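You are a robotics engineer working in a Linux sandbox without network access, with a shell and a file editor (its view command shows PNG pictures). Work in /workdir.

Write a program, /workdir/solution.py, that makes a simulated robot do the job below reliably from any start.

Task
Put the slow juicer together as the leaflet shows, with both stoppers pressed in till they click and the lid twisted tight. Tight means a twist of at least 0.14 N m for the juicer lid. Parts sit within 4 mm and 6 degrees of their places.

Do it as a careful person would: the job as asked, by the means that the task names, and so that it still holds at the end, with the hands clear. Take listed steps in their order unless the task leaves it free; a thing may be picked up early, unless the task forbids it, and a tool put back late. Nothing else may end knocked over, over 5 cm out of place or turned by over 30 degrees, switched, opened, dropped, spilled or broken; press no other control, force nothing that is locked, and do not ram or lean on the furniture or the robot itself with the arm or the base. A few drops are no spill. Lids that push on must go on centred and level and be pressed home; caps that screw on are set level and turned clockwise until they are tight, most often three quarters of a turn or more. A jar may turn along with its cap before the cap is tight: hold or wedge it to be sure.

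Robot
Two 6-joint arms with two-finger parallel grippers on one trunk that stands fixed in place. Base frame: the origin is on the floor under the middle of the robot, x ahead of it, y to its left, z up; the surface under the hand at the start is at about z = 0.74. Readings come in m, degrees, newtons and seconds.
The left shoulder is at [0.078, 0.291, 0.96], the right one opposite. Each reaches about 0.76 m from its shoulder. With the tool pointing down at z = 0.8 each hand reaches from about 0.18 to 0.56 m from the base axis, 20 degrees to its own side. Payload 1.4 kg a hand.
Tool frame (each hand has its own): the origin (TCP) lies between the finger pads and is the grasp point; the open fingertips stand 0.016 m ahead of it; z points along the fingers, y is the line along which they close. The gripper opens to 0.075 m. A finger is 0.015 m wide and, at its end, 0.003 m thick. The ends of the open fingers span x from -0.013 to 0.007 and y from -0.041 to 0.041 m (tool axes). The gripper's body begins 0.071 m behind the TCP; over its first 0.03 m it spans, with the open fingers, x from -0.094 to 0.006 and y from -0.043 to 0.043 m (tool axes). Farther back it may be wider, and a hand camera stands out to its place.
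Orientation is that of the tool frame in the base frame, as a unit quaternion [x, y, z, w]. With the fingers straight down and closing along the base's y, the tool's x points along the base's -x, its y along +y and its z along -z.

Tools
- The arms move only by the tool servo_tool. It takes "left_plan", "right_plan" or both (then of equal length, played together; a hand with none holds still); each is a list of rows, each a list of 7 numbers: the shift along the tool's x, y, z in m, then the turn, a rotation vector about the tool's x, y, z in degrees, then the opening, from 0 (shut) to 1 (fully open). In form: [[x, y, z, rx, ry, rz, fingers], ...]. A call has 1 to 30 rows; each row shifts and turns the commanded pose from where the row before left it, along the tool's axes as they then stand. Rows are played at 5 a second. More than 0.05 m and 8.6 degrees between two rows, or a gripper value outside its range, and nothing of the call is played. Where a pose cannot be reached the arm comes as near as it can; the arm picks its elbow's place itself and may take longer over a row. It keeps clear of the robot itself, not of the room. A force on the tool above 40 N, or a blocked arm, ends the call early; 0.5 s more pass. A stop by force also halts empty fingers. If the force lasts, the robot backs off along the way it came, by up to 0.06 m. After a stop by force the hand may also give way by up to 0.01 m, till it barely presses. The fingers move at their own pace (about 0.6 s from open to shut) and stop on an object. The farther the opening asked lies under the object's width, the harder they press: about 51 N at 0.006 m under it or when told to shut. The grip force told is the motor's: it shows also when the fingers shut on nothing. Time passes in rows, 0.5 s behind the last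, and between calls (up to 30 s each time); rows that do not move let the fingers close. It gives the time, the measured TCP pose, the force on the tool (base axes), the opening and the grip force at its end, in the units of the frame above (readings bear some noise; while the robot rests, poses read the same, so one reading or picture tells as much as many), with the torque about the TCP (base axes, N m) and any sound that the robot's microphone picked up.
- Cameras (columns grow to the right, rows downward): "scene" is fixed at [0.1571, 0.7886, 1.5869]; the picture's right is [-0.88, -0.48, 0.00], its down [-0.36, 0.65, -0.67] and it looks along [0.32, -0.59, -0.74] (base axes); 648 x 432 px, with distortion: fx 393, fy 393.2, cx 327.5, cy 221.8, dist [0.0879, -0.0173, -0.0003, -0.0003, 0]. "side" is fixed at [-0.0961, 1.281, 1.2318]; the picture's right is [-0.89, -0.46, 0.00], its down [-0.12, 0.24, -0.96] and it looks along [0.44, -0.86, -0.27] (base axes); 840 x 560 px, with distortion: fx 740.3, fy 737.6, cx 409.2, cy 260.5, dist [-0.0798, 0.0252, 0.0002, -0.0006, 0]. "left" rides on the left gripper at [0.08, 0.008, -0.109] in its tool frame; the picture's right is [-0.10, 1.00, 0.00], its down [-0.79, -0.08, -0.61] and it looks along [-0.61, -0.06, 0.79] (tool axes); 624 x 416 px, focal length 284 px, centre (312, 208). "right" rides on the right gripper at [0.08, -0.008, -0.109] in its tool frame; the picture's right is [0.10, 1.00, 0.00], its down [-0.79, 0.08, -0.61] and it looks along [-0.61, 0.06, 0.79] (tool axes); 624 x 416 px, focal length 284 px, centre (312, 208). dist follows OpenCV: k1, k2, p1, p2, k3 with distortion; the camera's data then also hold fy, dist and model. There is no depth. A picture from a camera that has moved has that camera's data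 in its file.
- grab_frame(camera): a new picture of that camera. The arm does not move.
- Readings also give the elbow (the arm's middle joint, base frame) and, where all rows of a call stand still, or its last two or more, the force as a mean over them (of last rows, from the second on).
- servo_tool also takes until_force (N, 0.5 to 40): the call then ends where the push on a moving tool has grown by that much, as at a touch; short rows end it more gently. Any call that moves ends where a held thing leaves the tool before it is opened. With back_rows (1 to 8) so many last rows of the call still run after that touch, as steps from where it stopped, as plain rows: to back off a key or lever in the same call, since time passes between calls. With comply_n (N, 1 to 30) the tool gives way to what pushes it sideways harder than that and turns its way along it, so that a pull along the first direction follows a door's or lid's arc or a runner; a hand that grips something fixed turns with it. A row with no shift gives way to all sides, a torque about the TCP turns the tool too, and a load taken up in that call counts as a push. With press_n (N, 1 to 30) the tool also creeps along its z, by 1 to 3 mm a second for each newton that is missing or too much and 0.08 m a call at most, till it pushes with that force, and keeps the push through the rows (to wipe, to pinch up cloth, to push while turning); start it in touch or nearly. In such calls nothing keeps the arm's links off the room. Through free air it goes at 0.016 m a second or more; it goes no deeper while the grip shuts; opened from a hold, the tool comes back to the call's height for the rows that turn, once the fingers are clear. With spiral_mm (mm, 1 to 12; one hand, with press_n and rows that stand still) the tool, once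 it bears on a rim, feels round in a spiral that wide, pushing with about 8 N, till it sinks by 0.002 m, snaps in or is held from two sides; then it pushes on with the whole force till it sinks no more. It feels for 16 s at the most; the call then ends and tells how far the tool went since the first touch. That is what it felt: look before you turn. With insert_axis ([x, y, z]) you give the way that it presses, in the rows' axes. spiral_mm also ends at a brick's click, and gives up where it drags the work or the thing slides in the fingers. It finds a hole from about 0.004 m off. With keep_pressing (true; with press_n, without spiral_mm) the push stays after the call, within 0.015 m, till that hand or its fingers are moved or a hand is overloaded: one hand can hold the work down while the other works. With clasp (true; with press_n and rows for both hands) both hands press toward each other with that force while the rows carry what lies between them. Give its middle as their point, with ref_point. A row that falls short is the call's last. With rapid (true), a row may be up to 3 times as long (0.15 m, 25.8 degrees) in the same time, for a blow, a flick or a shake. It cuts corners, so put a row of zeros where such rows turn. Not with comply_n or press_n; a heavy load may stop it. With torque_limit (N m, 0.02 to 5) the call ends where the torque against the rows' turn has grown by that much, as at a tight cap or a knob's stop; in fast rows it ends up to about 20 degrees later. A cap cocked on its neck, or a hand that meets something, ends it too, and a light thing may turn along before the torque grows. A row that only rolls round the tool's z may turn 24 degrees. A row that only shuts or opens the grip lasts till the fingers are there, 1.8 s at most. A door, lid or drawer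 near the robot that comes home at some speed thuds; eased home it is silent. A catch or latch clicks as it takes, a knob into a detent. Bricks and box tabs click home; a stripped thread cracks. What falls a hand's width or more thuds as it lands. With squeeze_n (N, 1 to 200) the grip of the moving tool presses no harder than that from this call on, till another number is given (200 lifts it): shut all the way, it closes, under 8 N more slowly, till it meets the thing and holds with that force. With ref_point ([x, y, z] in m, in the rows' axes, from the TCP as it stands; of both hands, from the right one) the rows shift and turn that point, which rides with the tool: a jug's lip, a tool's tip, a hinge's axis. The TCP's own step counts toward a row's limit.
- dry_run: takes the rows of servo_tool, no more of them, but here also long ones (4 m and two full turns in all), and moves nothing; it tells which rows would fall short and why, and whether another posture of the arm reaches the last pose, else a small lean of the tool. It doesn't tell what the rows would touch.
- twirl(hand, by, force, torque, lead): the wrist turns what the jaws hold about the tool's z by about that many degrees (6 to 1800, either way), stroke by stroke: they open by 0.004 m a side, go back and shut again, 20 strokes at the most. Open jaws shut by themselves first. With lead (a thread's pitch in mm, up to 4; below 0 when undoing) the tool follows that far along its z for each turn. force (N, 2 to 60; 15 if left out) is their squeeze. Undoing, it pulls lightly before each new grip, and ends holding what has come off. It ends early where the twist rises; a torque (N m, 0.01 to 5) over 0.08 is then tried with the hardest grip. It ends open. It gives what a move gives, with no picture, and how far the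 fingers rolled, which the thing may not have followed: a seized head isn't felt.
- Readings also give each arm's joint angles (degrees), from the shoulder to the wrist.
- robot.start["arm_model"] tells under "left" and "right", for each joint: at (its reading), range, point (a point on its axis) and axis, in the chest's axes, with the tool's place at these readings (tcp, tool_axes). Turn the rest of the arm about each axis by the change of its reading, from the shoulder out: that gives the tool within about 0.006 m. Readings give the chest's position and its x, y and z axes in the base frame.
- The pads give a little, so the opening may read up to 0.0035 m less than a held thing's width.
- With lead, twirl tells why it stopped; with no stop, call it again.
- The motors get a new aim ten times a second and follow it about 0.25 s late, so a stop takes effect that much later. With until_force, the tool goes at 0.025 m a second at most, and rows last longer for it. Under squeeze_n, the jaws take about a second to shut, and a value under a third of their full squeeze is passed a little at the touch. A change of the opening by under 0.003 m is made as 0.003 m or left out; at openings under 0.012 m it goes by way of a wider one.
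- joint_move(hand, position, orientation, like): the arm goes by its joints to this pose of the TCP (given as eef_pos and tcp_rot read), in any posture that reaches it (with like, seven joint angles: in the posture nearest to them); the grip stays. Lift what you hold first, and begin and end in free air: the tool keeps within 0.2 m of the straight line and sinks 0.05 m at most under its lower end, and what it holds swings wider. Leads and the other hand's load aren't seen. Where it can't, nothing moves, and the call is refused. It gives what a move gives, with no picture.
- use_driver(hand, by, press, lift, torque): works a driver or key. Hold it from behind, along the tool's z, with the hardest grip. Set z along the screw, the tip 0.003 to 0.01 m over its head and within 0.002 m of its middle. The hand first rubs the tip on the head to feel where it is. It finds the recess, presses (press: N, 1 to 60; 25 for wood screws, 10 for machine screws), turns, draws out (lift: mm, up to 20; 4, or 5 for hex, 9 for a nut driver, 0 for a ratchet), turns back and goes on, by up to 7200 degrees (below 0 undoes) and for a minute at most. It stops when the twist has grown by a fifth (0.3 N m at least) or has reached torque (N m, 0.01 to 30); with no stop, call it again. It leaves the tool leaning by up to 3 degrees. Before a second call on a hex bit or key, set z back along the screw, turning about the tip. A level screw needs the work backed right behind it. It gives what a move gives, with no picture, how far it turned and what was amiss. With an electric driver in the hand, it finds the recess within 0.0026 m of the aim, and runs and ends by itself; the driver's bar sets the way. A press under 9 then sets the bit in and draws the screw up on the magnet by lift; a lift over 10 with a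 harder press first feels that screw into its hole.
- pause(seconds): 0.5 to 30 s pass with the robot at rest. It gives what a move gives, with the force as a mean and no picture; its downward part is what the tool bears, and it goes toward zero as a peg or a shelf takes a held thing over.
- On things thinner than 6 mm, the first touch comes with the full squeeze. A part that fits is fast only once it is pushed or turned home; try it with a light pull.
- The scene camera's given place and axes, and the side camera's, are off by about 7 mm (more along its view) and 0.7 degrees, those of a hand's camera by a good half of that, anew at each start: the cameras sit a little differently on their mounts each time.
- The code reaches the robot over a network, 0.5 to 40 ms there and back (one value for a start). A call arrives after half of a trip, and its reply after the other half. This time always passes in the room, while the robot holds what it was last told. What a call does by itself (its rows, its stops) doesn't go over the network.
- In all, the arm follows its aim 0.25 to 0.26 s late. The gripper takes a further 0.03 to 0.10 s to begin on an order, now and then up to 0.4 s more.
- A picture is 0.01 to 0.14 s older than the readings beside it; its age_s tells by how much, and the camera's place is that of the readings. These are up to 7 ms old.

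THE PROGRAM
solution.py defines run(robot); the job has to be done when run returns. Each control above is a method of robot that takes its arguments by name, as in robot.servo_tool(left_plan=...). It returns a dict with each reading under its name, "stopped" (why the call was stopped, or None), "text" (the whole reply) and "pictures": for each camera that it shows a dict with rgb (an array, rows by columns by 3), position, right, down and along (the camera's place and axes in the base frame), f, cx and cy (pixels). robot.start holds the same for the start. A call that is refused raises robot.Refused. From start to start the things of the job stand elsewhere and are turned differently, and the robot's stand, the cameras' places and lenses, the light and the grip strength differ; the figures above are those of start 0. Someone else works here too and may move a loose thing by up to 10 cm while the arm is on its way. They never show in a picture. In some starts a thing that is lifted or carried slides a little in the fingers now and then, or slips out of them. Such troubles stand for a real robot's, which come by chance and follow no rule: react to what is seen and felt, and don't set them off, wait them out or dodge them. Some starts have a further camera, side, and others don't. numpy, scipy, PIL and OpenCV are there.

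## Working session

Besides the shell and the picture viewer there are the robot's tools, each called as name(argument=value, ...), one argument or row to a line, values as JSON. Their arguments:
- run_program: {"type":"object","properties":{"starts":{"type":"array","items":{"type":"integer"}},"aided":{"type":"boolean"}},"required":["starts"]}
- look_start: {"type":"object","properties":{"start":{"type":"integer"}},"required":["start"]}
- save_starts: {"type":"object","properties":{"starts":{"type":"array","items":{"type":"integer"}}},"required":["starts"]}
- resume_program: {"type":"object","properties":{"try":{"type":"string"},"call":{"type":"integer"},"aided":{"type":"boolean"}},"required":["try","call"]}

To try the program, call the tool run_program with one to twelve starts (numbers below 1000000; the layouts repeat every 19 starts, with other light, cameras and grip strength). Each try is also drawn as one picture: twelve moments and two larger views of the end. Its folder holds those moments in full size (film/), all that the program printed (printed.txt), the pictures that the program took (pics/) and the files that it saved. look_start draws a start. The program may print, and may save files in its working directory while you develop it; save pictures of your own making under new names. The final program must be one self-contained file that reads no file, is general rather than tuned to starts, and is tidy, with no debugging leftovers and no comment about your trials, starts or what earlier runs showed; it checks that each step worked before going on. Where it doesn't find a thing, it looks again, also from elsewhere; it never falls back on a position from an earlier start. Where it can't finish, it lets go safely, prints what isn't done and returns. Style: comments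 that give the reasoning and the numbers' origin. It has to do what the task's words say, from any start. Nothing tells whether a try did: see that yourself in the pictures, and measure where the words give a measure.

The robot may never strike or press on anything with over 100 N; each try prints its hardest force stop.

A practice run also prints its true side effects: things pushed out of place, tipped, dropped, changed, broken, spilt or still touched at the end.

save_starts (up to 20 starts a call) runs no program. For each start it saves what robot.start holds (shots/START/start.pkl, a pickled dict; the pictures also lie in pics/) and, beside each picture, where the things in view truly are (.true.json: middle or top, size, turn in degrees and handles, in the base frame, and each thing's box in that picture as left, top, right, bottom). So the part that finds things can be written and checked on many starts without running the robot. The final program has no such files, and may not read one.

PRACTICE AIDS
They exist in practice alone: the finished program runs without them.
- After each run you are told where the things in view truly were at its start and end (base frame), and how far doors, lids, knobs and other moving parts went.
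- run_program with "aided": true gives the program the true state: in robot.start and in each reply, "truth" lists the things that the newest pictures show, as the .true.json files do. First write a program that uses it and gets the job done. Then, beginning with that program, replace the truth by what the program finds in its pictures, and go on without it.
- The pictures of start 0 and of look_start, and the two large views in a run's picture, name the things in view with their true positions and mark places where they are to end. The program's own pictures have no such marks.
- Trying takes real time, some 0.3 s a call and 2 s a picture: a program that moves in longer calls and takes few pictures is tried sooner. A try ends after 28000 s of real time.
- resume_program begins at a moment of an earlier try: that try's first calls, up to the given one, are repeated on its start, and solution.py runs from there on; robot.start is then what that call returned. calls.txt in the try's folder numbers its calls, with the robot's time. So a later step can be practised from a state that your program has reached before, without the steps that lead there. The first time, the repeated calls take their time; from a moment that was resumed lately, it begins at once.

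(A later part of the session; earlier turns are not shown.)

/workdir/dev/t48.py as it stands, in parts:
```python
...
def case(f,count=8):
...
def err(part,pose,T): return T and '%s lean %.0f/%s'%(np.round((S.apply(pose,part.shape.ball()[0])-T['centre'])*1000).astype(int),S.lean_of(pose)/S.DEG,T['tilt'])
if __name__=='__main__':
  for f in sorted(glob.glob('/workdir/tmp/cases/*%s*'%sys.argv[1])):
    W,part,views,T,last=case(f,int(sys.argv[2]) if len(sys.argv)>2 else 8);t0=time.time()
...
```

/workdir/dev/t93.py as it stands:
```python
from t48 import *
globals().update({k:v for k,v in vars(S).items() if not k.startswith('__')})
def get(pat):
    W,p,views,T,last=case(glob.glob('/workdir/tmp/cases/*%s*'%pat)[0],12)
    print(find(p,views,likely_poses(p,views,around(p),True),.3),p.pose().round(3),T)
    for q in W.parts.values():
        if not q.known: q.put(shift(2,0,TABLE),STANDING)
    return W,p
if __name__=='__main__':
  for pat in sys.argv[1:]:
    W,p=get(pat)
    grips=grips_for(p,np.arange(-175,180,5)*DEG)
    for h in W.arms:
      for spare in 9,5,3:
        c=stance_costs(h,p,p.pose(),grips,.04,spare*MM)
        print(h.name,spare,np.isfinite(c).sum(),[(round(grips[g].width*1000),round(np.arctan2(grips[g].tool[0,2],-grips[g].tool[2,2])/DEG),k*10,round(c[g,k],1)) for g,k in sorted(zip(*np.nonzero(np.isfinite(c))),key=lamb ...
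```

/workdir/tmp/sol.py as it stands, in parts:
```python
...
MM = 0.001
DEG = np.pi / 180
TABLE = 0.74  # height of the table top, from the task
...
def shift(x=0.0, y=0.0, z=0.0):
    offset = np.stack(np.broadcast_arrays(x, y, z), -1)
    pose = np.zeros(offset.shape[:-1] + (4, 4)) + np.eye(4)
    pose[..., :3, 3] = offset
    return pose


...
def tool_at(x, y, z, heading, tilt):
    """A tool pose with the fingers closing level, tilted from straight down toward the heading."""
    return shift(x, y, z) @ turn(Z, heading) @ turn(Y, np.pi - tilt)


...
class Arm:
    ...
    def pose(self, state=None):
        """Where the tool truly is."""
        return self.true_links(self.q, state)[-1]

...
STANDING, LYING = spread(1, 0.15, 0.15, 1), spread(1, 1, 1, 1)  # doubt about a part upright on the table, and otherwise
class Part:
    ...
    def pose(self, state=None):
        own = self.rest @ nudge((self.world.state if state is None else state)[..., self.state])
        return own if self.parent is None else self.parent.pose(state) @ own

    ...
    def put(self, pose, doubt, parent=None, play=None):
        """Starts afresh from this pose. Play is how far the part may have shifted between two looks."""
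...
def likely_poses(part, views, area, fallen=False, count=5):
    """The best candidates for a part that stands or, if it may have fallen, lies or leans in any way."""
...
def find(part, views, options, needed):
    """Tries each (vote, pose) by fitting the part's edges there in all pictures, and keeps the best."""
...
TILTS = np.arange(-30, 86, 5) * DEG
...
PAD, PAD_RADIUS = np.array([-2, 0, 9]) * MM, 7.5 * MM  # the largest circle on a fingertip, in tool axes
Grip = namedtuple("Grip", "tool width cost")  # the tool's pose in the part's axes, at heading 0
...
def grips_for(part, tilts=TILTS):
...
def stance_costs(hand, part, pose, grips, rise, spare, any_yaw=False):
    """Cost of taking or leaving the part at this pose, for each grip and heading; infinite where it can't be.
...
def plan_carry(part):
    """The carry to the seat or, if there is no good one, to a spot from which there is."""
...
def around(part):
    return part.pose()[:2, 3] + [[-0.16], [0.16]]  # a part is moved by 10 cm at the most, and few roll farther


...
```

View /workdir/tmp/a.png

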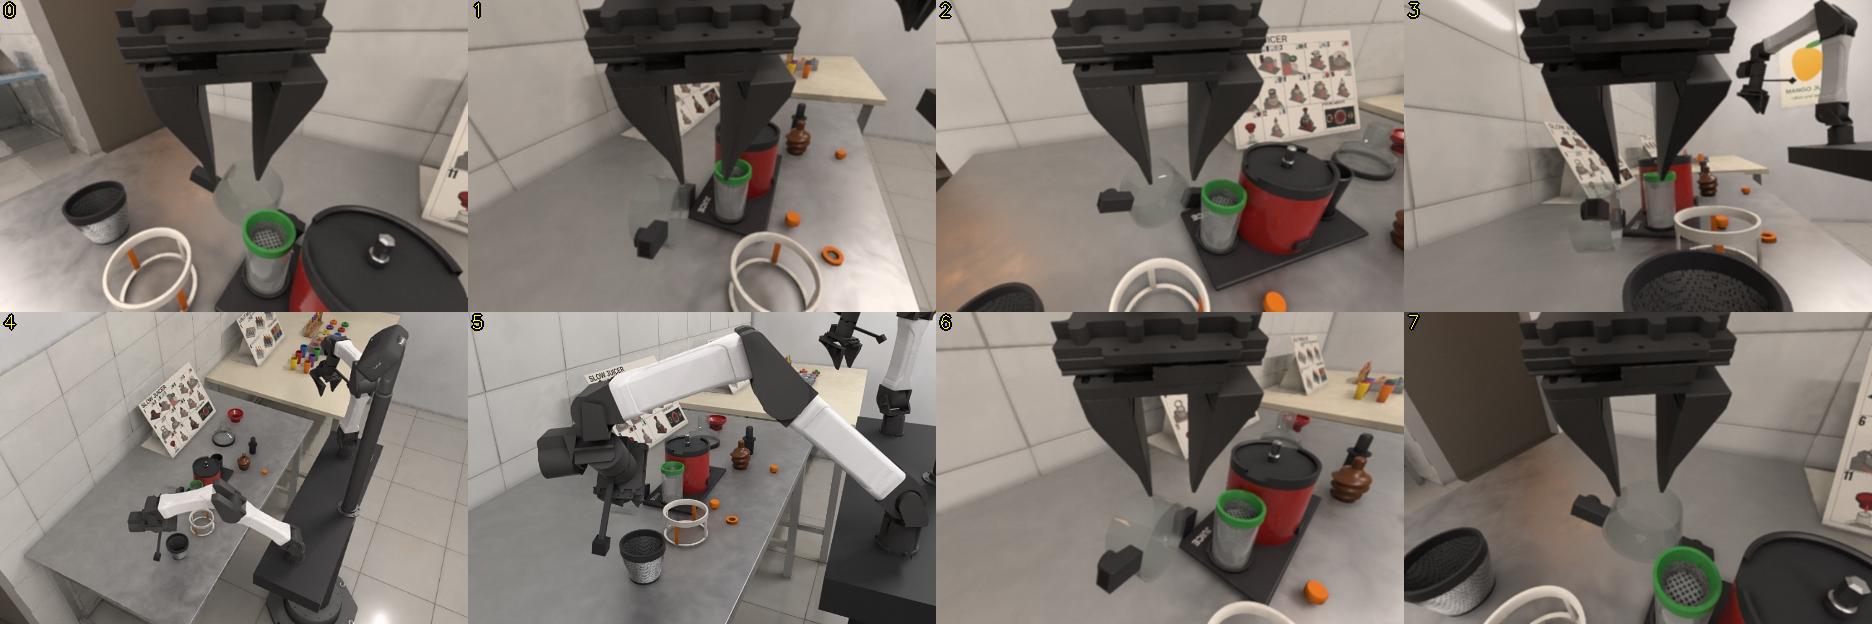

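```bash
cd /workdir/dev && cat > t94.py <<'E'
from t48 import *
globals().update({k:v for k,v in vars(S).items() if not k.startswith('__')})
fs=sorted(glob.glob('/workdir/tmp/cases/*'))[int(sys.argv[1])::2]
for f in fs:
    W,p,views,T,last=case(f,10)
    if T and T['centre'][2]<.5: print(p.name,f[19:-4],'FLOOR',flush=True);continue
    ok=find(p,views,likely_poses(p,views,around(p),True),.33);line=''
    for q in W.parts.values():
        if not q.known and q is not p: q.put(shift(2,0,TABLE),STANDING)
    e=err(p,p.pose(),T) if ok else ''
    if ok:
        try:
            c=plan_carry(p);line='XXX' if not np.isfinite(c.cost) else 'ok%.0f'%c.cost
        except NoWay: line='NW'
    print(p.name,f[19:-4],ok,T and (T['centre'],T['tilt']),e,line,flush=True)
E
(OMP_NUM_THREADS=1 timeout 570 python3 t94.py 0 > ../tmp/c0.txt 2>&1 &  sleep 2; OMP_NUM_THREADS=1 timeout 565 python3 t94.py 1 > ../tmp/c1.txt 2>&1; wait); cat ../tmp/c0.txt ../tmp/c1.txt | sort | cut -c1-150
```

```text
auger 034_start4_0471_auger True ([0.666, -0.413, 0.767], 116) [-3 -1  0] lean 116/116 ok34
auger 036_start17_0355_auger FLOOR
auger 036_start18_0677_auger True ([0.414, -0.033, 0.769], 78) [2 4 0] lean 79/78 ok8
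auger 036_start2_0464_auger True ([0.272, -0.167, 0.767], 116) [-3  0  0] lean 116/116 ok31
auger 036_start4_0399_auger FLOOR
bowl 044_start12_0258_bowl False None  
cage 034_start14_0207_cage True ([0.385, 0.238, 0.773], 0) [-4 -2  0] lean 0/0 ok2
cage 034_start4_0297_cage True ([0.329, 0.242, 0.773], 0) [-3  1  0] lean 0/0 ok3
cage 034_start7_0380_cage True ([0.322, 0.383, 0.773], 0) [1 0 0] lean 0/0 ok3
hopper 034_start14_0796_hopper True ([0.549, -0.387, 0.762], 0) [-4 -4  0] lean 0/0 ok3
hopper 034_start4_0893_hopper True ([0.26, -0.394, 0.762], 0) [-5 -2  0] lean 0/0 ok3
hopper 034_start7_0725_hopper True ([0.603, -0.413, 0.762], 0) [ 1 -2  0] lean 0/0 ok5
hopper 036_start2_0907_hopper True ([0.42, -0.46, 0.773], 63) [-2  0  0] lean 63/63 ok6
hopper 044_start0_3981_hopper True ([0.453, -0.087, 0.762], 0) [ 0 -4 -1] lean 0/0 ok3
juice cup 034_start11_0087_juicecup True ([0.357, -0.371, 0.783], 0) [-1  1  1] lean 0/0 ok1
juice cup 034_start7_0082_juicecup True ([0.408, -0.397, 0.767], 88) [ 1 -3  0] lean 87/88 ok6
juice cup 036_start18_0111_juicecup True ([0.248, -0.455, 0.767], 88) [-2  3 -1] lean 87/88 ok5
juice cup 036_start2_0108_juicecup True ([0.349, -0.233, 0.783], 0) [-2  1  0] lean 0/0 ok1
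juice cup 036_start4_0144_juicecup True ([0.27, -0.124, 0.783], 0) [-3  0  0] lean 0/0 ok1
juice cup 044_start12_0081_juicecup True ([0.545, -0.007, 0.778], 69) [ 5  7 -2] lean 69/69 ok12
juice stopper 034_start11_0377_juicestopper True ([0.391, -0.204, 0.75], 0) [-2  1  0] lean 2/0 ok1
juice stopper 036_start2_0719_juicestopper True ([0.331, -0.424, 0.752], 90) [-2  0  0] lean 89/90 ok26
juice stopper 036_start4_0701_juicestopper True ([0.379, 0.012, 0.75], 0) [-4  0  0] lean 1/0 ok1
juice stopper 044_start0_3799_juicestopper True ([0.532, 0.093, 0.762], 0) [ 0 -4  0] lean 5/0 ok2
lid 044_start0_3886_lid True ([0.664, -0.104, 0.792], 0) [ 0 -4  1] lean 0/0 ok4
pulp cup 034_start4_0052_pulpcup True ([0.408, 0.098, 0.773], 77) [-2  1  0] lean 78/77 ok28
pulp cup 036_start17_0053_pulpcup True ([0.269, -0.024, 0.783], 0) [ 3  1 -1] lean 0/0 ok1
pulp cup 036_start18_0053_pulpcup True ([0.297, 0.127, 0.767], 88) [ 5  5 -1] lean 89/88 NW
pulp cup 036_start2_0053_pulpcup True ([0.162, 0.013, 0.767], 88) [-4  1  0] lean 89/88 NW
pulp cup 036_start4_0053_pulpcup True ([0.365, -0.016, 0.767], 88) [-1  1 -1] lean 89/88 ok14
pulp cup 041_start134_0142_pulpcup True ([0.38, 0.236, 0.783], 0) [-6  5 -1] lean 0/0 ok1
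pulp cup 041_start145_0052_pulpcup True ([0.57, 0.238, 0.795], 0) [ 3  0 -2] lean 1/0 ok3
pulp cup 044_start0_0052_pulpcup True ([0.412, 0.281, 0.767], 88) [-1 -3 -1] lean 87/88 ok13
pulp cup 044_start5_0052_pulpcup True ([0.304, 0.119, 0.767], 88) [-7 -2 -1] lean 88/88 ok9
pulp stopper 034_start14_0376_pulpstopper True ([0.507, -0.315, 0.752], 90) [-4 -4 -1] lean 84/90 ok41
pulp stopper 036_start17_0446_pulpstopper True ([0.488, -0.419, 0.752], 90) [ 1 -1  0] lean 93/90 ok28
pulp stopper 036_start2_0617_pulpstopper True ([0.279, -0.357, 0.75], 180) [-2  0  0] lean 177/180 XXX
pulp stopper 036_start4_0488_pulpstopper True ([0.396, -0.075, 0.751], 56) [-3  0  0] lean 53/56 ok6
pusher 034_start14_0858_pusher True ([0.256, -0.157, 0.762], 84) [-5 -3  0] lean 85/84 ok5
pusher 034_start4_0955_pusher False ([0.287, -0.02, 0.788], 34)  
pusher 034_start7_0788_pusher True ([0.422, -0.223, 0.762], 84) [ 1 -2 -1] lean 83/84 ok7
pusher 036_start18_0949_pusher FLOOR
pusher 036_start4_0863_pusher True ([0.401, -0.016, 0.762], 84) [-3 -1 -1] lean 84/84 ok7
screen 034_start14_0274_screen True ([0.433, 0.483, 0.777], 78) [-5 -2  0] lean 78/78 ok5
screen 034_start4_0368_screen True ([0.38, 0.44, 0.777], 78) [-3  2  0] lean 79/78 ok10
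screen 034_start7_0492_screen True ([0.354, 0.544, 0.777], 78) [1 1 0] lean 78/78 ok6
screen 036_start18_0613_screen True ([0.265, 0.03, 0.779], 0) [2 5 0] lean 0/0 ok2
seal 034_start4_0230_seal True None None ok4
seal 041_start134_0347_seal True ([0.426, 0.019, 0.75], 31) [-8  3  0] lean 30/31 XXX
seal 042_start134_0347_seal True ([0.386, 0.071, 0.76], 163) [-8  4  0] lean 20/163 ok8
seal 044_start0_0230_seal False ([0.571, 0.115, 0.873], 180)  
sieve 036_start2_0172_sieve True ([0.381, -0.105, 0.752], 0) [-3  1  1] lean 0/0 ok1
sieve 036_start4_0203_sieve True ([0.358, -0.191, 0.752], 0) [-4  0  1] lean 0/0 ok1
sieve 041_start136_0196_sieve True ([0.384, 0.063, 0.763], 54) [-10   1  -1] lean 54/54 ok5
sieve 044_start12_0170_sieve True ([0.489, 0.087, 0.76], 29) [2 5 0] lean 29/29 ok5
```

```bash
cd /workdir/dev && sed -i "s#fs=sorted(glob.glob('/workdir/tmp/cases/\*'))\[#fs=sorted(glob.glob('/workdir/tmp/cases/*'))[int(sys.argv[2]):][#" t94.py && (OMP_NUM_THREADS=1 timeout 570 python3 t94.py 0 54 > ../tmp/c2.txt 2>&1 &  sleep 2; OMP_NUM_THREADS=1 timeout 565 python3 t94.py 1 54 > ../tmp/c3.txt 2>&1; wait); cat ../tmp/c2.txt ../tmp/c3.txt | sort | cut -c1-150
```

```text
bowl 044_start5_0278_bowl True ([0.507, 0.346, 0.769], 0) [-7  0  0] lean 0/0 ok3
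bowl 077_start250_0268_bowl True ([0.647, 0.234, 0.794], 90) [-8 -3  0] lean 90/90 NW
bowl 077_start251_0328_bowl True ([0.553, 0.312, 0.769], 0) [ 1  2 -1] lean 0/0 ok2
bowl 077_start251_0358_bowl True ([0.538, 0.219, 0.769], 0) [-1  2 -1] lean 0/0 ok2
bowl 077_start253_0292_bowl True ([0.547, 0.257, 0.775], 5) [3 3 0] lean 5/5 ok3
cage 044_start5_0475_cage False None  
cage 057_start173_0400_cage True ([0.22, -0.047, 0.773], 180) [-5 -1  3] lean 1/180 ok2
cage 058_start173_0400_cage True ([0.355, 0.097, 0.78], 9) [-4  0  0] lean 9/9 ok3
cage 077_start251_0539_cage True ([0.405, 0.198, 0.773], 0) [0 3 0] lean 0/0 ok2
cage 077_start255_0246_cage True ([0.241, 0.201, 0.773], 0) [ 0 -2  0] lean 0/0 ok2
hopper 077_start252_0564_hopper False ([0.528, -0.197, 0.762], 0)  
hopper 077_start255_0682_hopper True ([0.494, -0.362, 0.773], 63) [-1 -5 -1] lean 62/63 ok6
juice cup 044_start8_0093_juicecup False ([0.4, -0.614, 0.767], 88)  
juice cup 077_start251_0081_juicecup True ([0.277, -0.172, 0.767], 88) [-3  1  0] lean 87/88 ok11
juice cup 077_start254_0188_juicecup False ([0.372, -0.289, 0.767], 88)  
juice stopper 057_start174_0441_juicestopper True ([0.335, -0.095, 0.752], 90) [-10   0   0] lean 92/90 ok24
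lid 044_start5_0837_lid False ([0.236, -0.135, 0.781], 114)  
lid 077_start251_3186_lid False ([0.543, -0.029, 0.953], 49)  
lid 077_start253_0857_lid False ([0.543, -0.428, 0.792], 0)  
lid 077_start255_0584_lid True ([0.417, -0.123, 0.799], 7) [ 0 -4  0] lean 7/7 ok3
pulp cup 044_start5_0052_pulpcup True ([0.304, 0.119, 0.767], 88) [-7 -2 -1] lean 88/88 ok9
pulp cup 077_start254_0056_pulpcup True ([0.378, 0.252, 0.767], 88) [-1  0 -1] lean 88/88 ok8
pulp stopper 077_start251_3040_pulpstopper True ([0.399, -0.136, 0.75], 180) [-4  1  0] lean 0/180 ok2
pulp stopper 077_start253_0564_pulpstopper FLOOR
pulp stopper 077_start255_0429_pulpstopper True ([0.378, -0.155, 0.752], 90) [-2 -4  0] lean 90/90 ok6
screen 077_start251_1163_screen False ([0.589, 0.158, 0.777], 78)  
screen 077_start251_1455_screen False ([0.497, 0.0, 0.914], 8)  
screen 077_start253_0464_screen True ([0.431, 0.2, 0.779], 0) [ 3  3 -1] lean 0/0 ok2
seal 044_start5_0374_seal True ([0.201, -0.029, 0.744], 0) [-9 -1  0] lean 2/0 ok9
seal 077_start251_0420_seal True ([0.404, -0.018, 0.744], 0) [-1  2  0] lean 3/0 ok8
seal 077_start251_0450_seal True ([0.465, -0.016, 0.873], 180) [-2  2 -1] lean 2/180 XXX
seal 077_start252_0216_seal True ([0.189, -0.045, 0.744], 180) [-9  0  0] lean 4/180 XXX
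sieve 044_start5_0190_sieve False ([0.539, 0.082, 0.885], 0)  
sieve 077_start251_0181_sieve True None None ok62
sieve 077_start253_0233_sieve True ([0.324, -0.063, 0.752], 0) [2 3 0] lean 0/0 ok1
```

```bash
cd /workdir/dev && cat > t95.py <<'E'
from t93 import *
for pat in sys.argv[1:]:
    W,p=get(pat);b=W.base.pose();print('base',b[:3,3])
    grips=grips_for(p);tips=[Grip(tool_at(0,0,2.5*MM+PAD_RADIUS*(abs(np.cos(t))+abs(np.sin(t))),0,t)@shift(*-PAD),0,0) for t in TILTS]
    for r in 21,28,37:
        line='r%d '%r
        for a in range(0,360,45):
            pose=shift(*(b[:3,3]+[r*MM*np.cos(a*DEG),r*MM*np.sin(a*DEG),.129]))
            line+=' %d:'%a+'/'.join(str(sum(np.isfinite(stance_costs(h,p,pose,g,.04,s*MM,y)).sum() for h in W.arms)) for g,s,y in ((grips,9,0),(grips,5,0),(grips,3.5,0),(tips,0,1)))
        print(line,flush=True)
E
python3 t95.py 077_start251_0450 044_start0_0230 041_start134_0347 | grep -v '^ \['; cat ../src/f_hand.py; cat ../src/j_base.py
```

```text
True [[-0.48 -0.88 -0.01  0.46]
base [0.49 0.   0.74]
r21  0:10/38/44/26 45:5/20/23/19 90:2/10/14/27 135:0/0/0/22 180:0/0/0/22 225:0/0/0/27 270:3/10/15/30 315:4/19/26/26
r28  0:2/10/16/52 45:0/5/7/35 90:0/4/7/25 135:0/0/0/9 180:0/0/0/0 225:0/0/0/9 270:0/5/6/25 315:0/6/6/40
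r37  0:0/2/2/30 45:0/0/0/16 90:0/0/0/9 135:0/0/0/0 180:0/0/0/0 225:0/0/0/1 270:0/0/0/11 315:0/0/0/17
True [[ 0.99 -0.15  0.03  0.57]
base [0.59 0.14 0.74]
r21  0:3/15/19/4 45:2/6/7/11 90:0/0/0/11 135:0/0/0/5 180:0/0/0/7 225:0/0/0/11 270:0/1/4/13 315:4/15/18/7
r28  0:0/4/7/24 45:0/3/4/14 90:0/0/0/7 135:0/0/0/0 180:0/0/0/0 225:0/0/0/3 270:0/0/2/15 315:0/6/6/20
r37  0:0/0/1/14 45:0/0/0/7 90:0/0/0/0 135:0/0/0/0 180:0/0/0/0 225:0/0/0/0 270:0/0/0/5 315:0/0/0/12
True [[ 0.26 -0.97  0.02  0.42]
base [0.51 0.11 0.74]
r21  0:4/20/24/28 45:4/19/22/33 90:0/1/3/31 135:0/1/3/42 180:0/1/3/36 225:0/1/4/38 270:4/16/19/35 315:4/17/22/28
r28  0:0/8/13/36 45:0/7/12/23 90:0/1/2/19 135:0/0/0/16 180:0/0/0/18 225:0/0/0/21 270:0/6/9/28 315:0/6/6/33
r37  0:0/0/0/21 45:0/0/0/19 90:0/0/0/7 135:0/0/0/0 180:0/0/0/0 225:0/0/0/0 270:0/1/1/15 315:0/0/0/18

# ---------------------------------------------------------------------------
# Moving an arm without touching anything.
# ---------------------------------------------------------------------------

def rows_for(a, b, pace, turn_pace):
    """How many rows long the way between two poses is, at these paces."""
    step = step_between(a, b)
    return np.maximum(norm(step[..., :3], axis=-1) / pace, norm(step[..., 3:], axis=-1) / turn_pace)


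def eased(length):
    """Shares of a way that is so many full rows long; it starts and ends gently, or the soft joints swing."""
    count = int(length) + 3
    speed = np.minimum(np.minimum(np.arange(count), np.arange(count)[::-1]) + 0.7, 2.5)
    return np.cumsum(speed) / speed.sum()


def raised(pose, height):
    return shift(z=height) @ pose


def backed_off(tool, distance):
    """The empty hand comes and goes halfway between upright and along its fingers."""
    away = unit([0, 0, 1] - tool[..., :3, Z]) * distance
    return shift(*np.moveaxis(away, -1, 0)) @ tool


def well_within(q):
    """On the way the joints trail their aim by some degrees, and an aim beyond a joint's end halts the move."""
    return np.clip(q, JOINT_LOW + 5 * DEG, JOINT_HIGH - 5 * DEG)


PARKED = (0.22, 0.5, 1.02, 30, 15)  # out of the other arm's way and of the room cameras' sight lines


class Hand(Arm):
    TRAVEL_ROOM = 15 * MM  # kept on the way: the tool sags by a centimetre while it moves

    @property
    def other(self):
        return next(arm for arm in self.world.arms if arm is not self)

    def clearance(self, q, gap, skip=(), load=None, extra=(), later=False):
        """For each row of joint readings, the least distance to anything, up to 3 cm.

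        The load is a shape with its pose in tool axes; extra are more shapes with their poses.
        Later, the other arm will be parked."""
        frames, hand = self.true_links(q), hand_balls(round(gap, 3))
        if load:
            rim = apply(load[1], load[0].skin)
            hand = np.vstack([hand, np.c_[rim, np.zeros(len(rim))]])
        links, link_radii = self.link_balls(frames)
        outer = LINK_BALLS[:, 0] >= 2
        places = np.concatenate([apply(frames[-1], hand[:, :3]), links[:, outer]], 1)
        radii = np.r_[hand[:, 3], link_radii[outer] + 0.015]  # the motors' edges stand out of the links' balls
        guarded = np.r_[hand[:, X] < 0.01, link_radii[outer] > 0]
        # The fingertips have to go down to the table for flat parts, so they get 3 mm of credit there.
        # While a part's place is unknown, all that is lower than the tallest loose part counts as taken.
        floor = TABLE + 0.11 * any(not self.world.parts[name].known for name in STEPS)
        least = np.minimum((places[..., Z] - radii - floor + 3 * MM * (radii == 0)).min(1), 0.03)
        low, high = (places - radii[:, None]).min(1) - 0.03, (places + radii[:, None]).max(1) + 0.03
        for shape, pose in self.world.things(self.load, *skip) + list(extra):
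            corners = apply(pose, shape.corners)
            start, end = corners.min(0), corners.max(0)
            near = np.flatnonzero(np.all((low < end) & (high > start), 1))
            reach = radii[:, None] + 0.03
            i, j = np.nonzero(np.all((places[near] + reach > start) & (places[near] - reach < end), 2))
            gaps = shape.distance(apply(inv(pose), places[near[i], j])) - radii[j] - shape.margin * guarded[j]
            np.minimum.at(least, near[i], gaps)
        # The other arm and this arm's own first links, against the larger balls and a tenth of the small ones.
        coarse = (radii > 0) | (np.arange(len(radii)) % 10 == 0)
        there, sizes = self.other.balls(self.other.posture(*PARKED) if later else self.other.q)
        gaps = cdist(places[:, coarse].reshape(-1, 3), there) - sizes - 0.02
        least = np.minimum(least, (gaps.min(1).reshape(len(q), -1) - radii[coarse]).min(1))
        coarse[len(hand):] = False
        coarse &= np.r_[abs(hand[:, X] + TOOL[0, 3]) > 0.04, np.zeros(outer.sum(), bool)]
        inner = LINK_BALLS[:, 0] <= 2
        gaps = norm(places[:, coarse, None] - links[:, None, inner], axis=3) - link_radii[inner]
        return np.minimum(least, (gaps.min(2) - radii[coarse]).min(1))

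    def posture(self, x, y, z, heading, tilt):
        """Joint readings for a pose given in m and degrees for the left hand, or for its mirror image."""
        return self.joints_for(tool_at(x, y * self.side, z, heading * DEG * self.side, tilt * DEG))[0]

    def carried(self):
        return self.load and (self.load.shape, inv(self.pose()) @ self.load.pose())

    def length(self, a, b):
        """About how far the hand goes between two postures; the factors are the joints' levers in m."""
        return norm((a - b) * [0.55, 0.55, 0.45, 0.25, 0.2, 0.16], axis=-1)

    def route(self, goal):
        """Postures to go through to the goal: the shortest free way among more and more random ones."""
        random, ends, load = np.random.default_rng(0), np.array([self.q, goal]), self.carried()
        gap, tools, nodes = max(self.gap, self.opening), self.true_links(ends)[-1], ends
        room = np.minimum(self.TRAVEL_ROOM, self.clearance(ends, gap, load=load) - 1.5 * MM)

        @lru_cache(None)
        def free(i, j):
            q = np.linspace(nodes[i], nodes[j], int(self.length(nodes[i], nodes[j]) / 0.012) + 5)
            # Near an end that is itself close to something, the room asked for grows gradually.
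            needed = np.minimum((room + 0.12 * self.length(q[:, None], ends)).min(1), self.TRAVEL_ROOM)
            return np.all(self.clearance(q, gap, load=load) >= needed)

        # Mostly the way leads up and toward the shoulder. At the end of the reach it may have to go sideways.
        for count, up, across in (0, 0, 0), (40, 0.08, 0.04), (120, 0.05, 0.06), (240, 0.06, 0.07):
            if count:
                vias = between(*tools, random.choice([0, 0, 0.25, 0.5, 0.75, 1, 1], count))
                offsets = random.normal([0, 0, up], [across, across, 0.7 * up], (count, 3))
                vias[:, :3, 3] += offsets * random.uniform(0.4, 2, (count, 1))
                vias[:, :2, 3] += (self.shoulder[:2] - vias[:, :2, 3]) * random.uniform(0, 3 * up, (count, 1))
                q = well_within(self.joints_for(vias)[0])
                nodes = np.vstack([nodes, q[self.clearance(q, gap, load=load) > self.TRAVEL_ROOM]])
            cost = self.length(nodes[:, None], nodes) + 0.05  # a link that is blocked gets cost 0
            # Links are tried only as a way needs them. In a hard case those at the two ends are all tried first.
            links = [(i, j) for i in (0, 1) for j in range(2, len(nodes)) if count > 40]
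            for _ in range(60 + 2 * count):
                for i, j in links:
                    cost[i, j] = cost[j, i] = cost[i, j] * free(i, j)
                total, previous = dijkstra(cost, indices=1, return_predecessors=True)
                if np.isinf(total[0]):
                    break
                way = [0]
                while way[-1] != 1:
                    way.append(previous[way[-1]])
                links = [sorted(link) for link in zip(way, way[1:])]
                if all(free(*link) for link in links):
                    return nodes[way[1:]]
        raise NoWay(f"the {self.name} hand finds no free way")

    def play(self, aims, **options):
        """Sends the rows that lead through these poses, given as the readings show them."""
        way, robot = [self.aim], self.world.robot
        for aim in aims:
            count = int(rows_for(way[-1], aim, 0.049, 8.5 * DEG)) + 1  # a row may be 0.05 m and 8.6 degrees long
            way += list(between(way[-1], aim, np.arange(1, count + 1) / count))
        for part in np.array_split(way[1:], -(-(len(way) - 1) // 30)):
            steps = step_between(np.array([self.aim, *part[:-1]]), part) / [1, 1, 1, DEG, DEG, DEG]
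            rows = [[*step, self.opening / FULL_GAP] for step in steps.tolist()]
            try:
                reply = robot.servo_tool(**{self.name + "_plan": rows}, **options)
            except robot.Refused as refusal:
                raise Trouble(str(refusal)) from refusal
            self.aim = part[-1]
            for arm in self.world.arms:
                arm.read(reply)
            self.world.clicks += "snap" in str(reply.get("heard"))
            if reply["stopped"] or any("out of reach" in key for key in reply):
                self.aim = self.reading
                if "left the tool" in str(reply["stopped"]):
                    raise Dropped("a part has slipped out of the fingers")
                if reply["stopped"]:
                    raise Trouble(reply["stopped"])
                return

    def get_clear(self):
        """A hand that is hemmed in backs off or rises, if that takes it no nearer to anything."""
        for move in backed_off, raised:
            tools = np.array([move(self.pose(), distance) for distance in np.linspace(0, 50 * MM, 6)])
            room = self.clearance(self.joints_for(tools)[0], max(self.gap, self.opening), load=self.carried())
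            if room[0] < min(self.TRAVEL_ROOM / 2, room.min() + 1 * MM, room[-1] - 1 * MM):
                self.back_off(50 * MM, move)

    def travel(self, goal, tries=3):
        """Goes by a free way to these joint readings."""
        self.get_clear()
        q, aims = self.q, []
        for via in self.route(goal):
            # The empty hand goes nearly as fast as the rows allow, a load at three quarters of that.
            tools = self.links(np.linspace(q, via, 21))[-1]
            length = 20 * rows_for(tools[:-1], tools[1:], 0.046, 8 * DEG).max() / (0.75 if self.load else 1)
            aims += list(self.links(q + np.outer(np.r_[eased(length), 1], via - q))[-1])
            q = via
        self.play(aims)
        if self.length(self.q, goal) > 0.05:
            if tries == 1:
                raise Trouble(f"the {self.name} hand is held up on its way")
            self.play([self.links(well_within(self.q))[-1]])
            self.travel(goal, tries - 1)
        # Rows are relative, so the aim is only reckoned. At rest in free air the reading tells about where it is.
        self.aim, self.trim = between(self.aim, self.reading, 0.3), np.zeros(3)

    def aim_for(self, tool, push=(0, 0, 0)):
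        """The aim at which the tool has this true pose while its fingertips push with that force."""
        q, room = self.joints_for(tool)
        if np.min(room) < -5 * DEG:  # less than that is made up by the margins, or missed by a few millimetres
            raise NoWay(f"the {self.name} hand can't reach that far")
        q = np.clip(q, JOINT_LOW - 2 * DEG, JOINT_HIGH + 2 * DEG)
        tips = apply(self.links(q + 1e-6 * np.eye(7, 6, -1))[-1], PAD)
        return self.links(q + (tips[1:] - tips[0]) / 1e-6 @ push / STIFFNESS)[-1]

    def glide(self, aim, pace=20 * MM):
        goal = shift(*self.trim) @ aim
        self.play(between(self.aim, goal, eased(rows_for(self.aim, goal, pace, 5 * DEG))))

    def slide(self, tool, pace=20 * MM, push=(0, 0, 0)):
        """Goes straight to a true tool pose."""
        self.glide(self.aim_for(tool, push), pace)

    def steer(self, tool):
        """A slide through free air. Friction leaves the joints short of their aim; the next slide makes up for it."""
        self.slide(tool)
        missing = self.aim_for(tool)[:3, 3] - self.reading[:3, 3]
        self.trim = np.clip(self.trim + 0.6 * np.clip(missing, -4 * MM, 4 * MM), -10 * MM, 10 * MM)
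        return missing

    def line_up(self, tool, within, level=False):
        """Steers to a pose, if need be a few times. Returns by how much it is missed, with level only sideways."""
        for _ in range(3):
            missed = norm(self.steer(tool)[:3 - level])
            if missed < within:
                break
        return missed

    def relax(self):
        """Takes off what push is left. A stop by force does the same."""
        with suppress(Trouble):
            self.glide(self.reading)

    def wiggle(self):
        """Two small circles. A chamfer can't centre a part against the joints' friction, unless these move.

        They go opposite ways, or they would roll the loose cage round in the bowl."""
        angles, radii = abs(np.arange(-8, 10)) * -45 * DEG, np.r_[2, [4] * 14, 2, 0, 0] * MM
        self.play(shift(radii * np.cos(angles), radii * np.sin(angles)) @ self.aim)

    def back_off(self, distance, move=backed_off):
        """Backs off, or rises, by that much or as far as the joints allow."""
        tools = np.array([move(self.pose(), share * distance) for share in np.linspace(0, 1, 12)])
        reached = np.cumprod(self.joints_for(tools)[1] > -4 * DEG).sum()
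        if reached > 1 and distance > 0:
            self.slide(tools[reached - 1])

    def fingers(self, opening, **options):
        self.opening = opening
        self.play([self.aim], **options)

    def look(self, watched=None):
        return self.world.study(self.world.view(self.name), watched)


# ---------------------------------------------------------------------------
# Drawing the base nearer, where it stands so that the arms can't reach all its seats.
# ---------------------------------------------------------------------------

RING = 98.6 * MM  # from the base's middle to that of either cup's ring
# How far the pulp cup's seat, the shaft and the juice cup's seat may be from a shoulder, and how much less if the
# motor is in between. Beyond that the arms' geometry leaves hardly a grip that suits both table and seat.
REACH, LESS_BEHIND = np.array([0.622, 0.572, 0.622]), 0.045
Draw = namedtuple("Draw", "cost side way moves in_way")  # way and moves are in the base's present axes


def overreach(world, poses):
    """By how much the worst seat is too far off, for these poses of the base."""
    seats = apply(poses, [(-RING, 0, 0), (0, 0, 0), (RING, 0, 0)])[..., :2]
    reaches = np.array([seats - hand.true_links(hand.q)[0][:2, 3] for hand in world.arms])
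    behind = np.maximum(np.sum(unit(reaches) * unit(seats - seats[..., 1:2, :]), -1), 0)
    return (norm(reaches, axis=-1) + LESS_BEHIND * behind ** 2 - REACH).min(0).max(-1)


def dragged(side, way):
    """The base's moves, a centimetre apart, as one of its rings is drawn that way.

    Friction makes it follow like a trailer whose axle lies 115 mm beyond its middle."""
    moves = [np.eye(4)]
    for _ in range(18):
        ring, axle = apply(moves[-1], [(side * RING, 0, 0), (-side * 115 * MM, 0, 0)])
        swing = np.cross(ring - axle, 0.01 * way)[Z] / norm(ring - axle) ** 2
        moves.append(shift(*ring + 0.01 * way) @ turn(Z, swing) @ shift(*-ring) @ moves[-1])
    return np.array(moves)


def plan_draw(world):
    """The shortest pull that brings all seats 15 mm within reach, and the parts that have to make way for it."""
    base, options = world.base, []
    others = [part for part in world.known_parts() if part is not base]
    skins = [apply(inv(base.pose()) @ part.pose(), part.shape.skin) for part in others]
    points, starts = np.vstack(skins), np.cumsum([0] + [len(skin) for skin in skins[:-1]])
    for side in -1, 1:
        ring = apply(base.pose(), (side * RING, 0, 0))[:2]
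        awkward = max(min(norm(ring - hand.shoulder[:2]) for hand in world.arms) - 0.5, 0)
        for angle in np.arange(-100, 101, 10) * DEG:  # pushed rather than pulled, it would jack-knife
            way = side * turn(Z, angle)[:3, X]
            moves = dragged(side, way)
            gaps = np.array([np.minimum.reduceat(base.shape.distance(apply(inv(m), points)), starts) for m in moves])
            met = np.minimum.accumulate(gaps) < np.minimum(0.02, gaps[0] - 2 * MM)
            for k in range(1, len(moves)):
                in_way = [others[i] for i in np.flatnonzero(met[k])]
                if abs(yaw_of(moves[k])) > 20 * DEG or any(part.step is None for part in in_way):
                    break
                # The arm bends under the pull, so the base stays a centimetre behind the hand.
                left = max(overreach(world, base.pose() @ moves[k - 1]) + 0.015, 0)
                cost = 5 * left + awkward + 0.01 * k + 0.05 * len(in_way)
                options.append(Draw(cost, side, way, moves[:k + 1], in_way))
    return cheapest(options)


def plan_pinch(base, draw):
    """The grip on the ring's wall that has room all the way, best with the fingers closing along the pull."""
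    grips, ring, options = grips_for(base), shift(draw.side * RING), []
    tools = ring @ turn(Z, HEADINGS) @ np.array([grip.tool for grip in grips])[:, None]
    for hand in base.world.arms:
        costs = np.array([[grip.cost] for grip in grips]) + 2 * (1 - abs(tools[..., :3, Y] @ draw.way))
        for k in 0, len(draw.moves) // 2, -1:
            # The fingertips all but touch the tray, so their room is judged a centimetre higher.
            pose = raised(base.pose() @ draw.moves[k] @ ring, 0.01)
            costs += stance_costs(hand, base if k else None, pose, grips, 0, 8 * MM, any_yaw=True)
        g, h = np.unravel_index(costs.argmin(), costs.shape)
        options.append(Carry(costs[g, h], hand, grips[g]._replace(tool=tools[g, h]), 0, 0, None))
    return cheapest(options)


def pull(base, draw):
    """Slides the base along the table. The force grows till it follows; that takes about 18 N."""
    carry = plan_pinch(base, draw)
    hand, force, reached = carry.hand, 11, 0
    approach(base, carry, 8 * MM)
    hand.slide(carry.grasp(base), push=(0, 0, -3))  # down onto the tray, as the ring is only 6 mm high
    shut_on(base, carry, 60)
    poses, way = base.pose() @ draw.moves, base.pose()[:3, :3] @ draw.way
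    tools = poses @ inv(poses[0]) @ hand.pose()
    with suppress(Trouble):
        while reached < len(tools) - 1 and force < 40 and hand.gap > NO_GAP:
            hand.slide(tools[reached + 1], pace=6 * MM, push=force * way - [0, 0, 1])
            nearest = norm(tools[:, :3, 3] - hand.pose()[:3, 3], axis=1).argmin()
            force, reached = force + 3 * (nearest <= reached), max(nearest, reached)
    hand.relax()
    nearest = norm(tools[:, :3, 3] - hand.pose()[:3, 3], axis=1).argmin()
    base.put(poses[max(nearest - 1, 0)], spread(7, 0.15, 0.15, 4), play=STANDING)
    hand.fingers(opening_for(carry.grip, 8 * MM))
    hand.back_off(50 * MM)
    confirm(hand, base)
    for view in look_round(base, base.pose(), 0.2, 3):
        base.world.study(view)


def bring_within_reach(world):
    base = world.base
    for _ in range(4):
        if overreach(world, base.pose()) < 0:
            return
        try:
            draw = plan_draw(world)
            world.reserved = [footprint(apply(base.pose() @ draw.moves, base.shape.skin).reshape(-1, 3))]
            for part in draw.in_way:
                persist(part, plan_aside)
            pull(base, draw)
        except Lost:
            if not spotted(base):
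                relocate(base)
        except Trouble:
            base.failures += 1
        world.reserved = []
```

```bash
cd /workdir && grep -n "hard_to_see\|self.failures\|spare_for" src/*.py && sed -n '/^class Part/,/^class World/p' src/e_world.py && cat dev/ed.py && cat dev/exp16.py
```

```text
src/e_world.py:17:        self.failures, self.turned, self.done = 0, 0.0, False
src/e_world.py:19:        self.hard_to_see = name == "leaflet"  # then such misses aren't worth a search
src/g_plan.py:95:def spare_for(part):
src/g_plan.py:173:    here = [stance_costs(hand, part, straightened(part), grips, lift_for(part), spare_for(part)) for hand in hands]
src/h_look.py:146:            if not spotted(part) and part.missed > 2 and empty_handed and not part.hard_to_see:
src/h_look.py:148:                part.hard_to_see = norm((part.pose() - before)[:3, 3]) < 0.01
src/i_job.py:77:    approach(part, carry, spare_for(part))
class Part:
    """A thing whose pose is reckoned from the table, from the hand that holds it, or from the base."""

    def __init__(self, world, name):
        self.world, self.name = world, name
        self.shape = SHAPES["stopper" if "stopper" in name else name]
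        self.state = world.enlarge(np.zeros(6), STANDING)
        self.known, self.parent, self.rest, self.play = False, None, np.eye(4), STANDING
        self.failures, self.turned, self.done = 0, 0.0, False
        self.missed = 0  # pictures in a row that should have shown it and didn't
        self.hard_to_see = name == "leaflet"  # then such misses aren't worth a search
        self.step = STEPS.get(name)

    def pose(self, state=None):
        own = self.rest @ nudge((self.world.state if state is None else state)[..., self.state])
        return own if self.parent is None else self.parent.pose(state) @ own

    def squash(self):
        """The rubber seal goes oval between the fingers. Taken for round, it would seem 2 mm farther off."""
        if self.name != "seal" or self.parent not in self.world.arms:
            return np.eye(3)
        closing, width = (inv(self.pose()) @ self.parent.pose())[:3, Y], self.parent.gap + 0.4 * MM  # the pads give
        return np.eye(3) - (1 - width / (2 * self.shape.radius)) * np.outer(closing, closing)

    def put(self, pose, doubt, parent=None, play=None):
        """Starts afresh from this pose. Play is how far the part may have shifted between two looks."""
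        self.known, self.parent, self.missed = True, parent, 0
        self.rest = pose if parent is None else inv(parent.pose()) @ pose
        self.play = doubt if play is None else play
        self.world.forget(self.state, 0, doubt)
        self.world.state[self.state] = 0


class World:
def edit(p,*pairs):
    p='/workdir/'+p;s=open(p).read()
    for a,b in zip(pairs[::2],pairs[1::2]):
        assert s.count(a)==1,(p,a,s.count(a))
        s=s.replace(a,b)
    open(p,'w').write(s)
def swap(p,start,end,new):
    p='/workdir/'+p;s=open(p).read();assert s.count(start)==1,(start,s.count(start));a=s.index(start);b=s.index(end,a+1) if end else len(s)
    open(p,'w').write(s[:a]+new+s[b:])
_resumed=resumed
def resumed(W):
    for a in W.arms: a.aim=a.reading;a.opening=a.gap;a.q_seen=a.q
    relocate(next(W.parts[n] for n in STEPS if not W.parts[n].done));_resumed(W)
```

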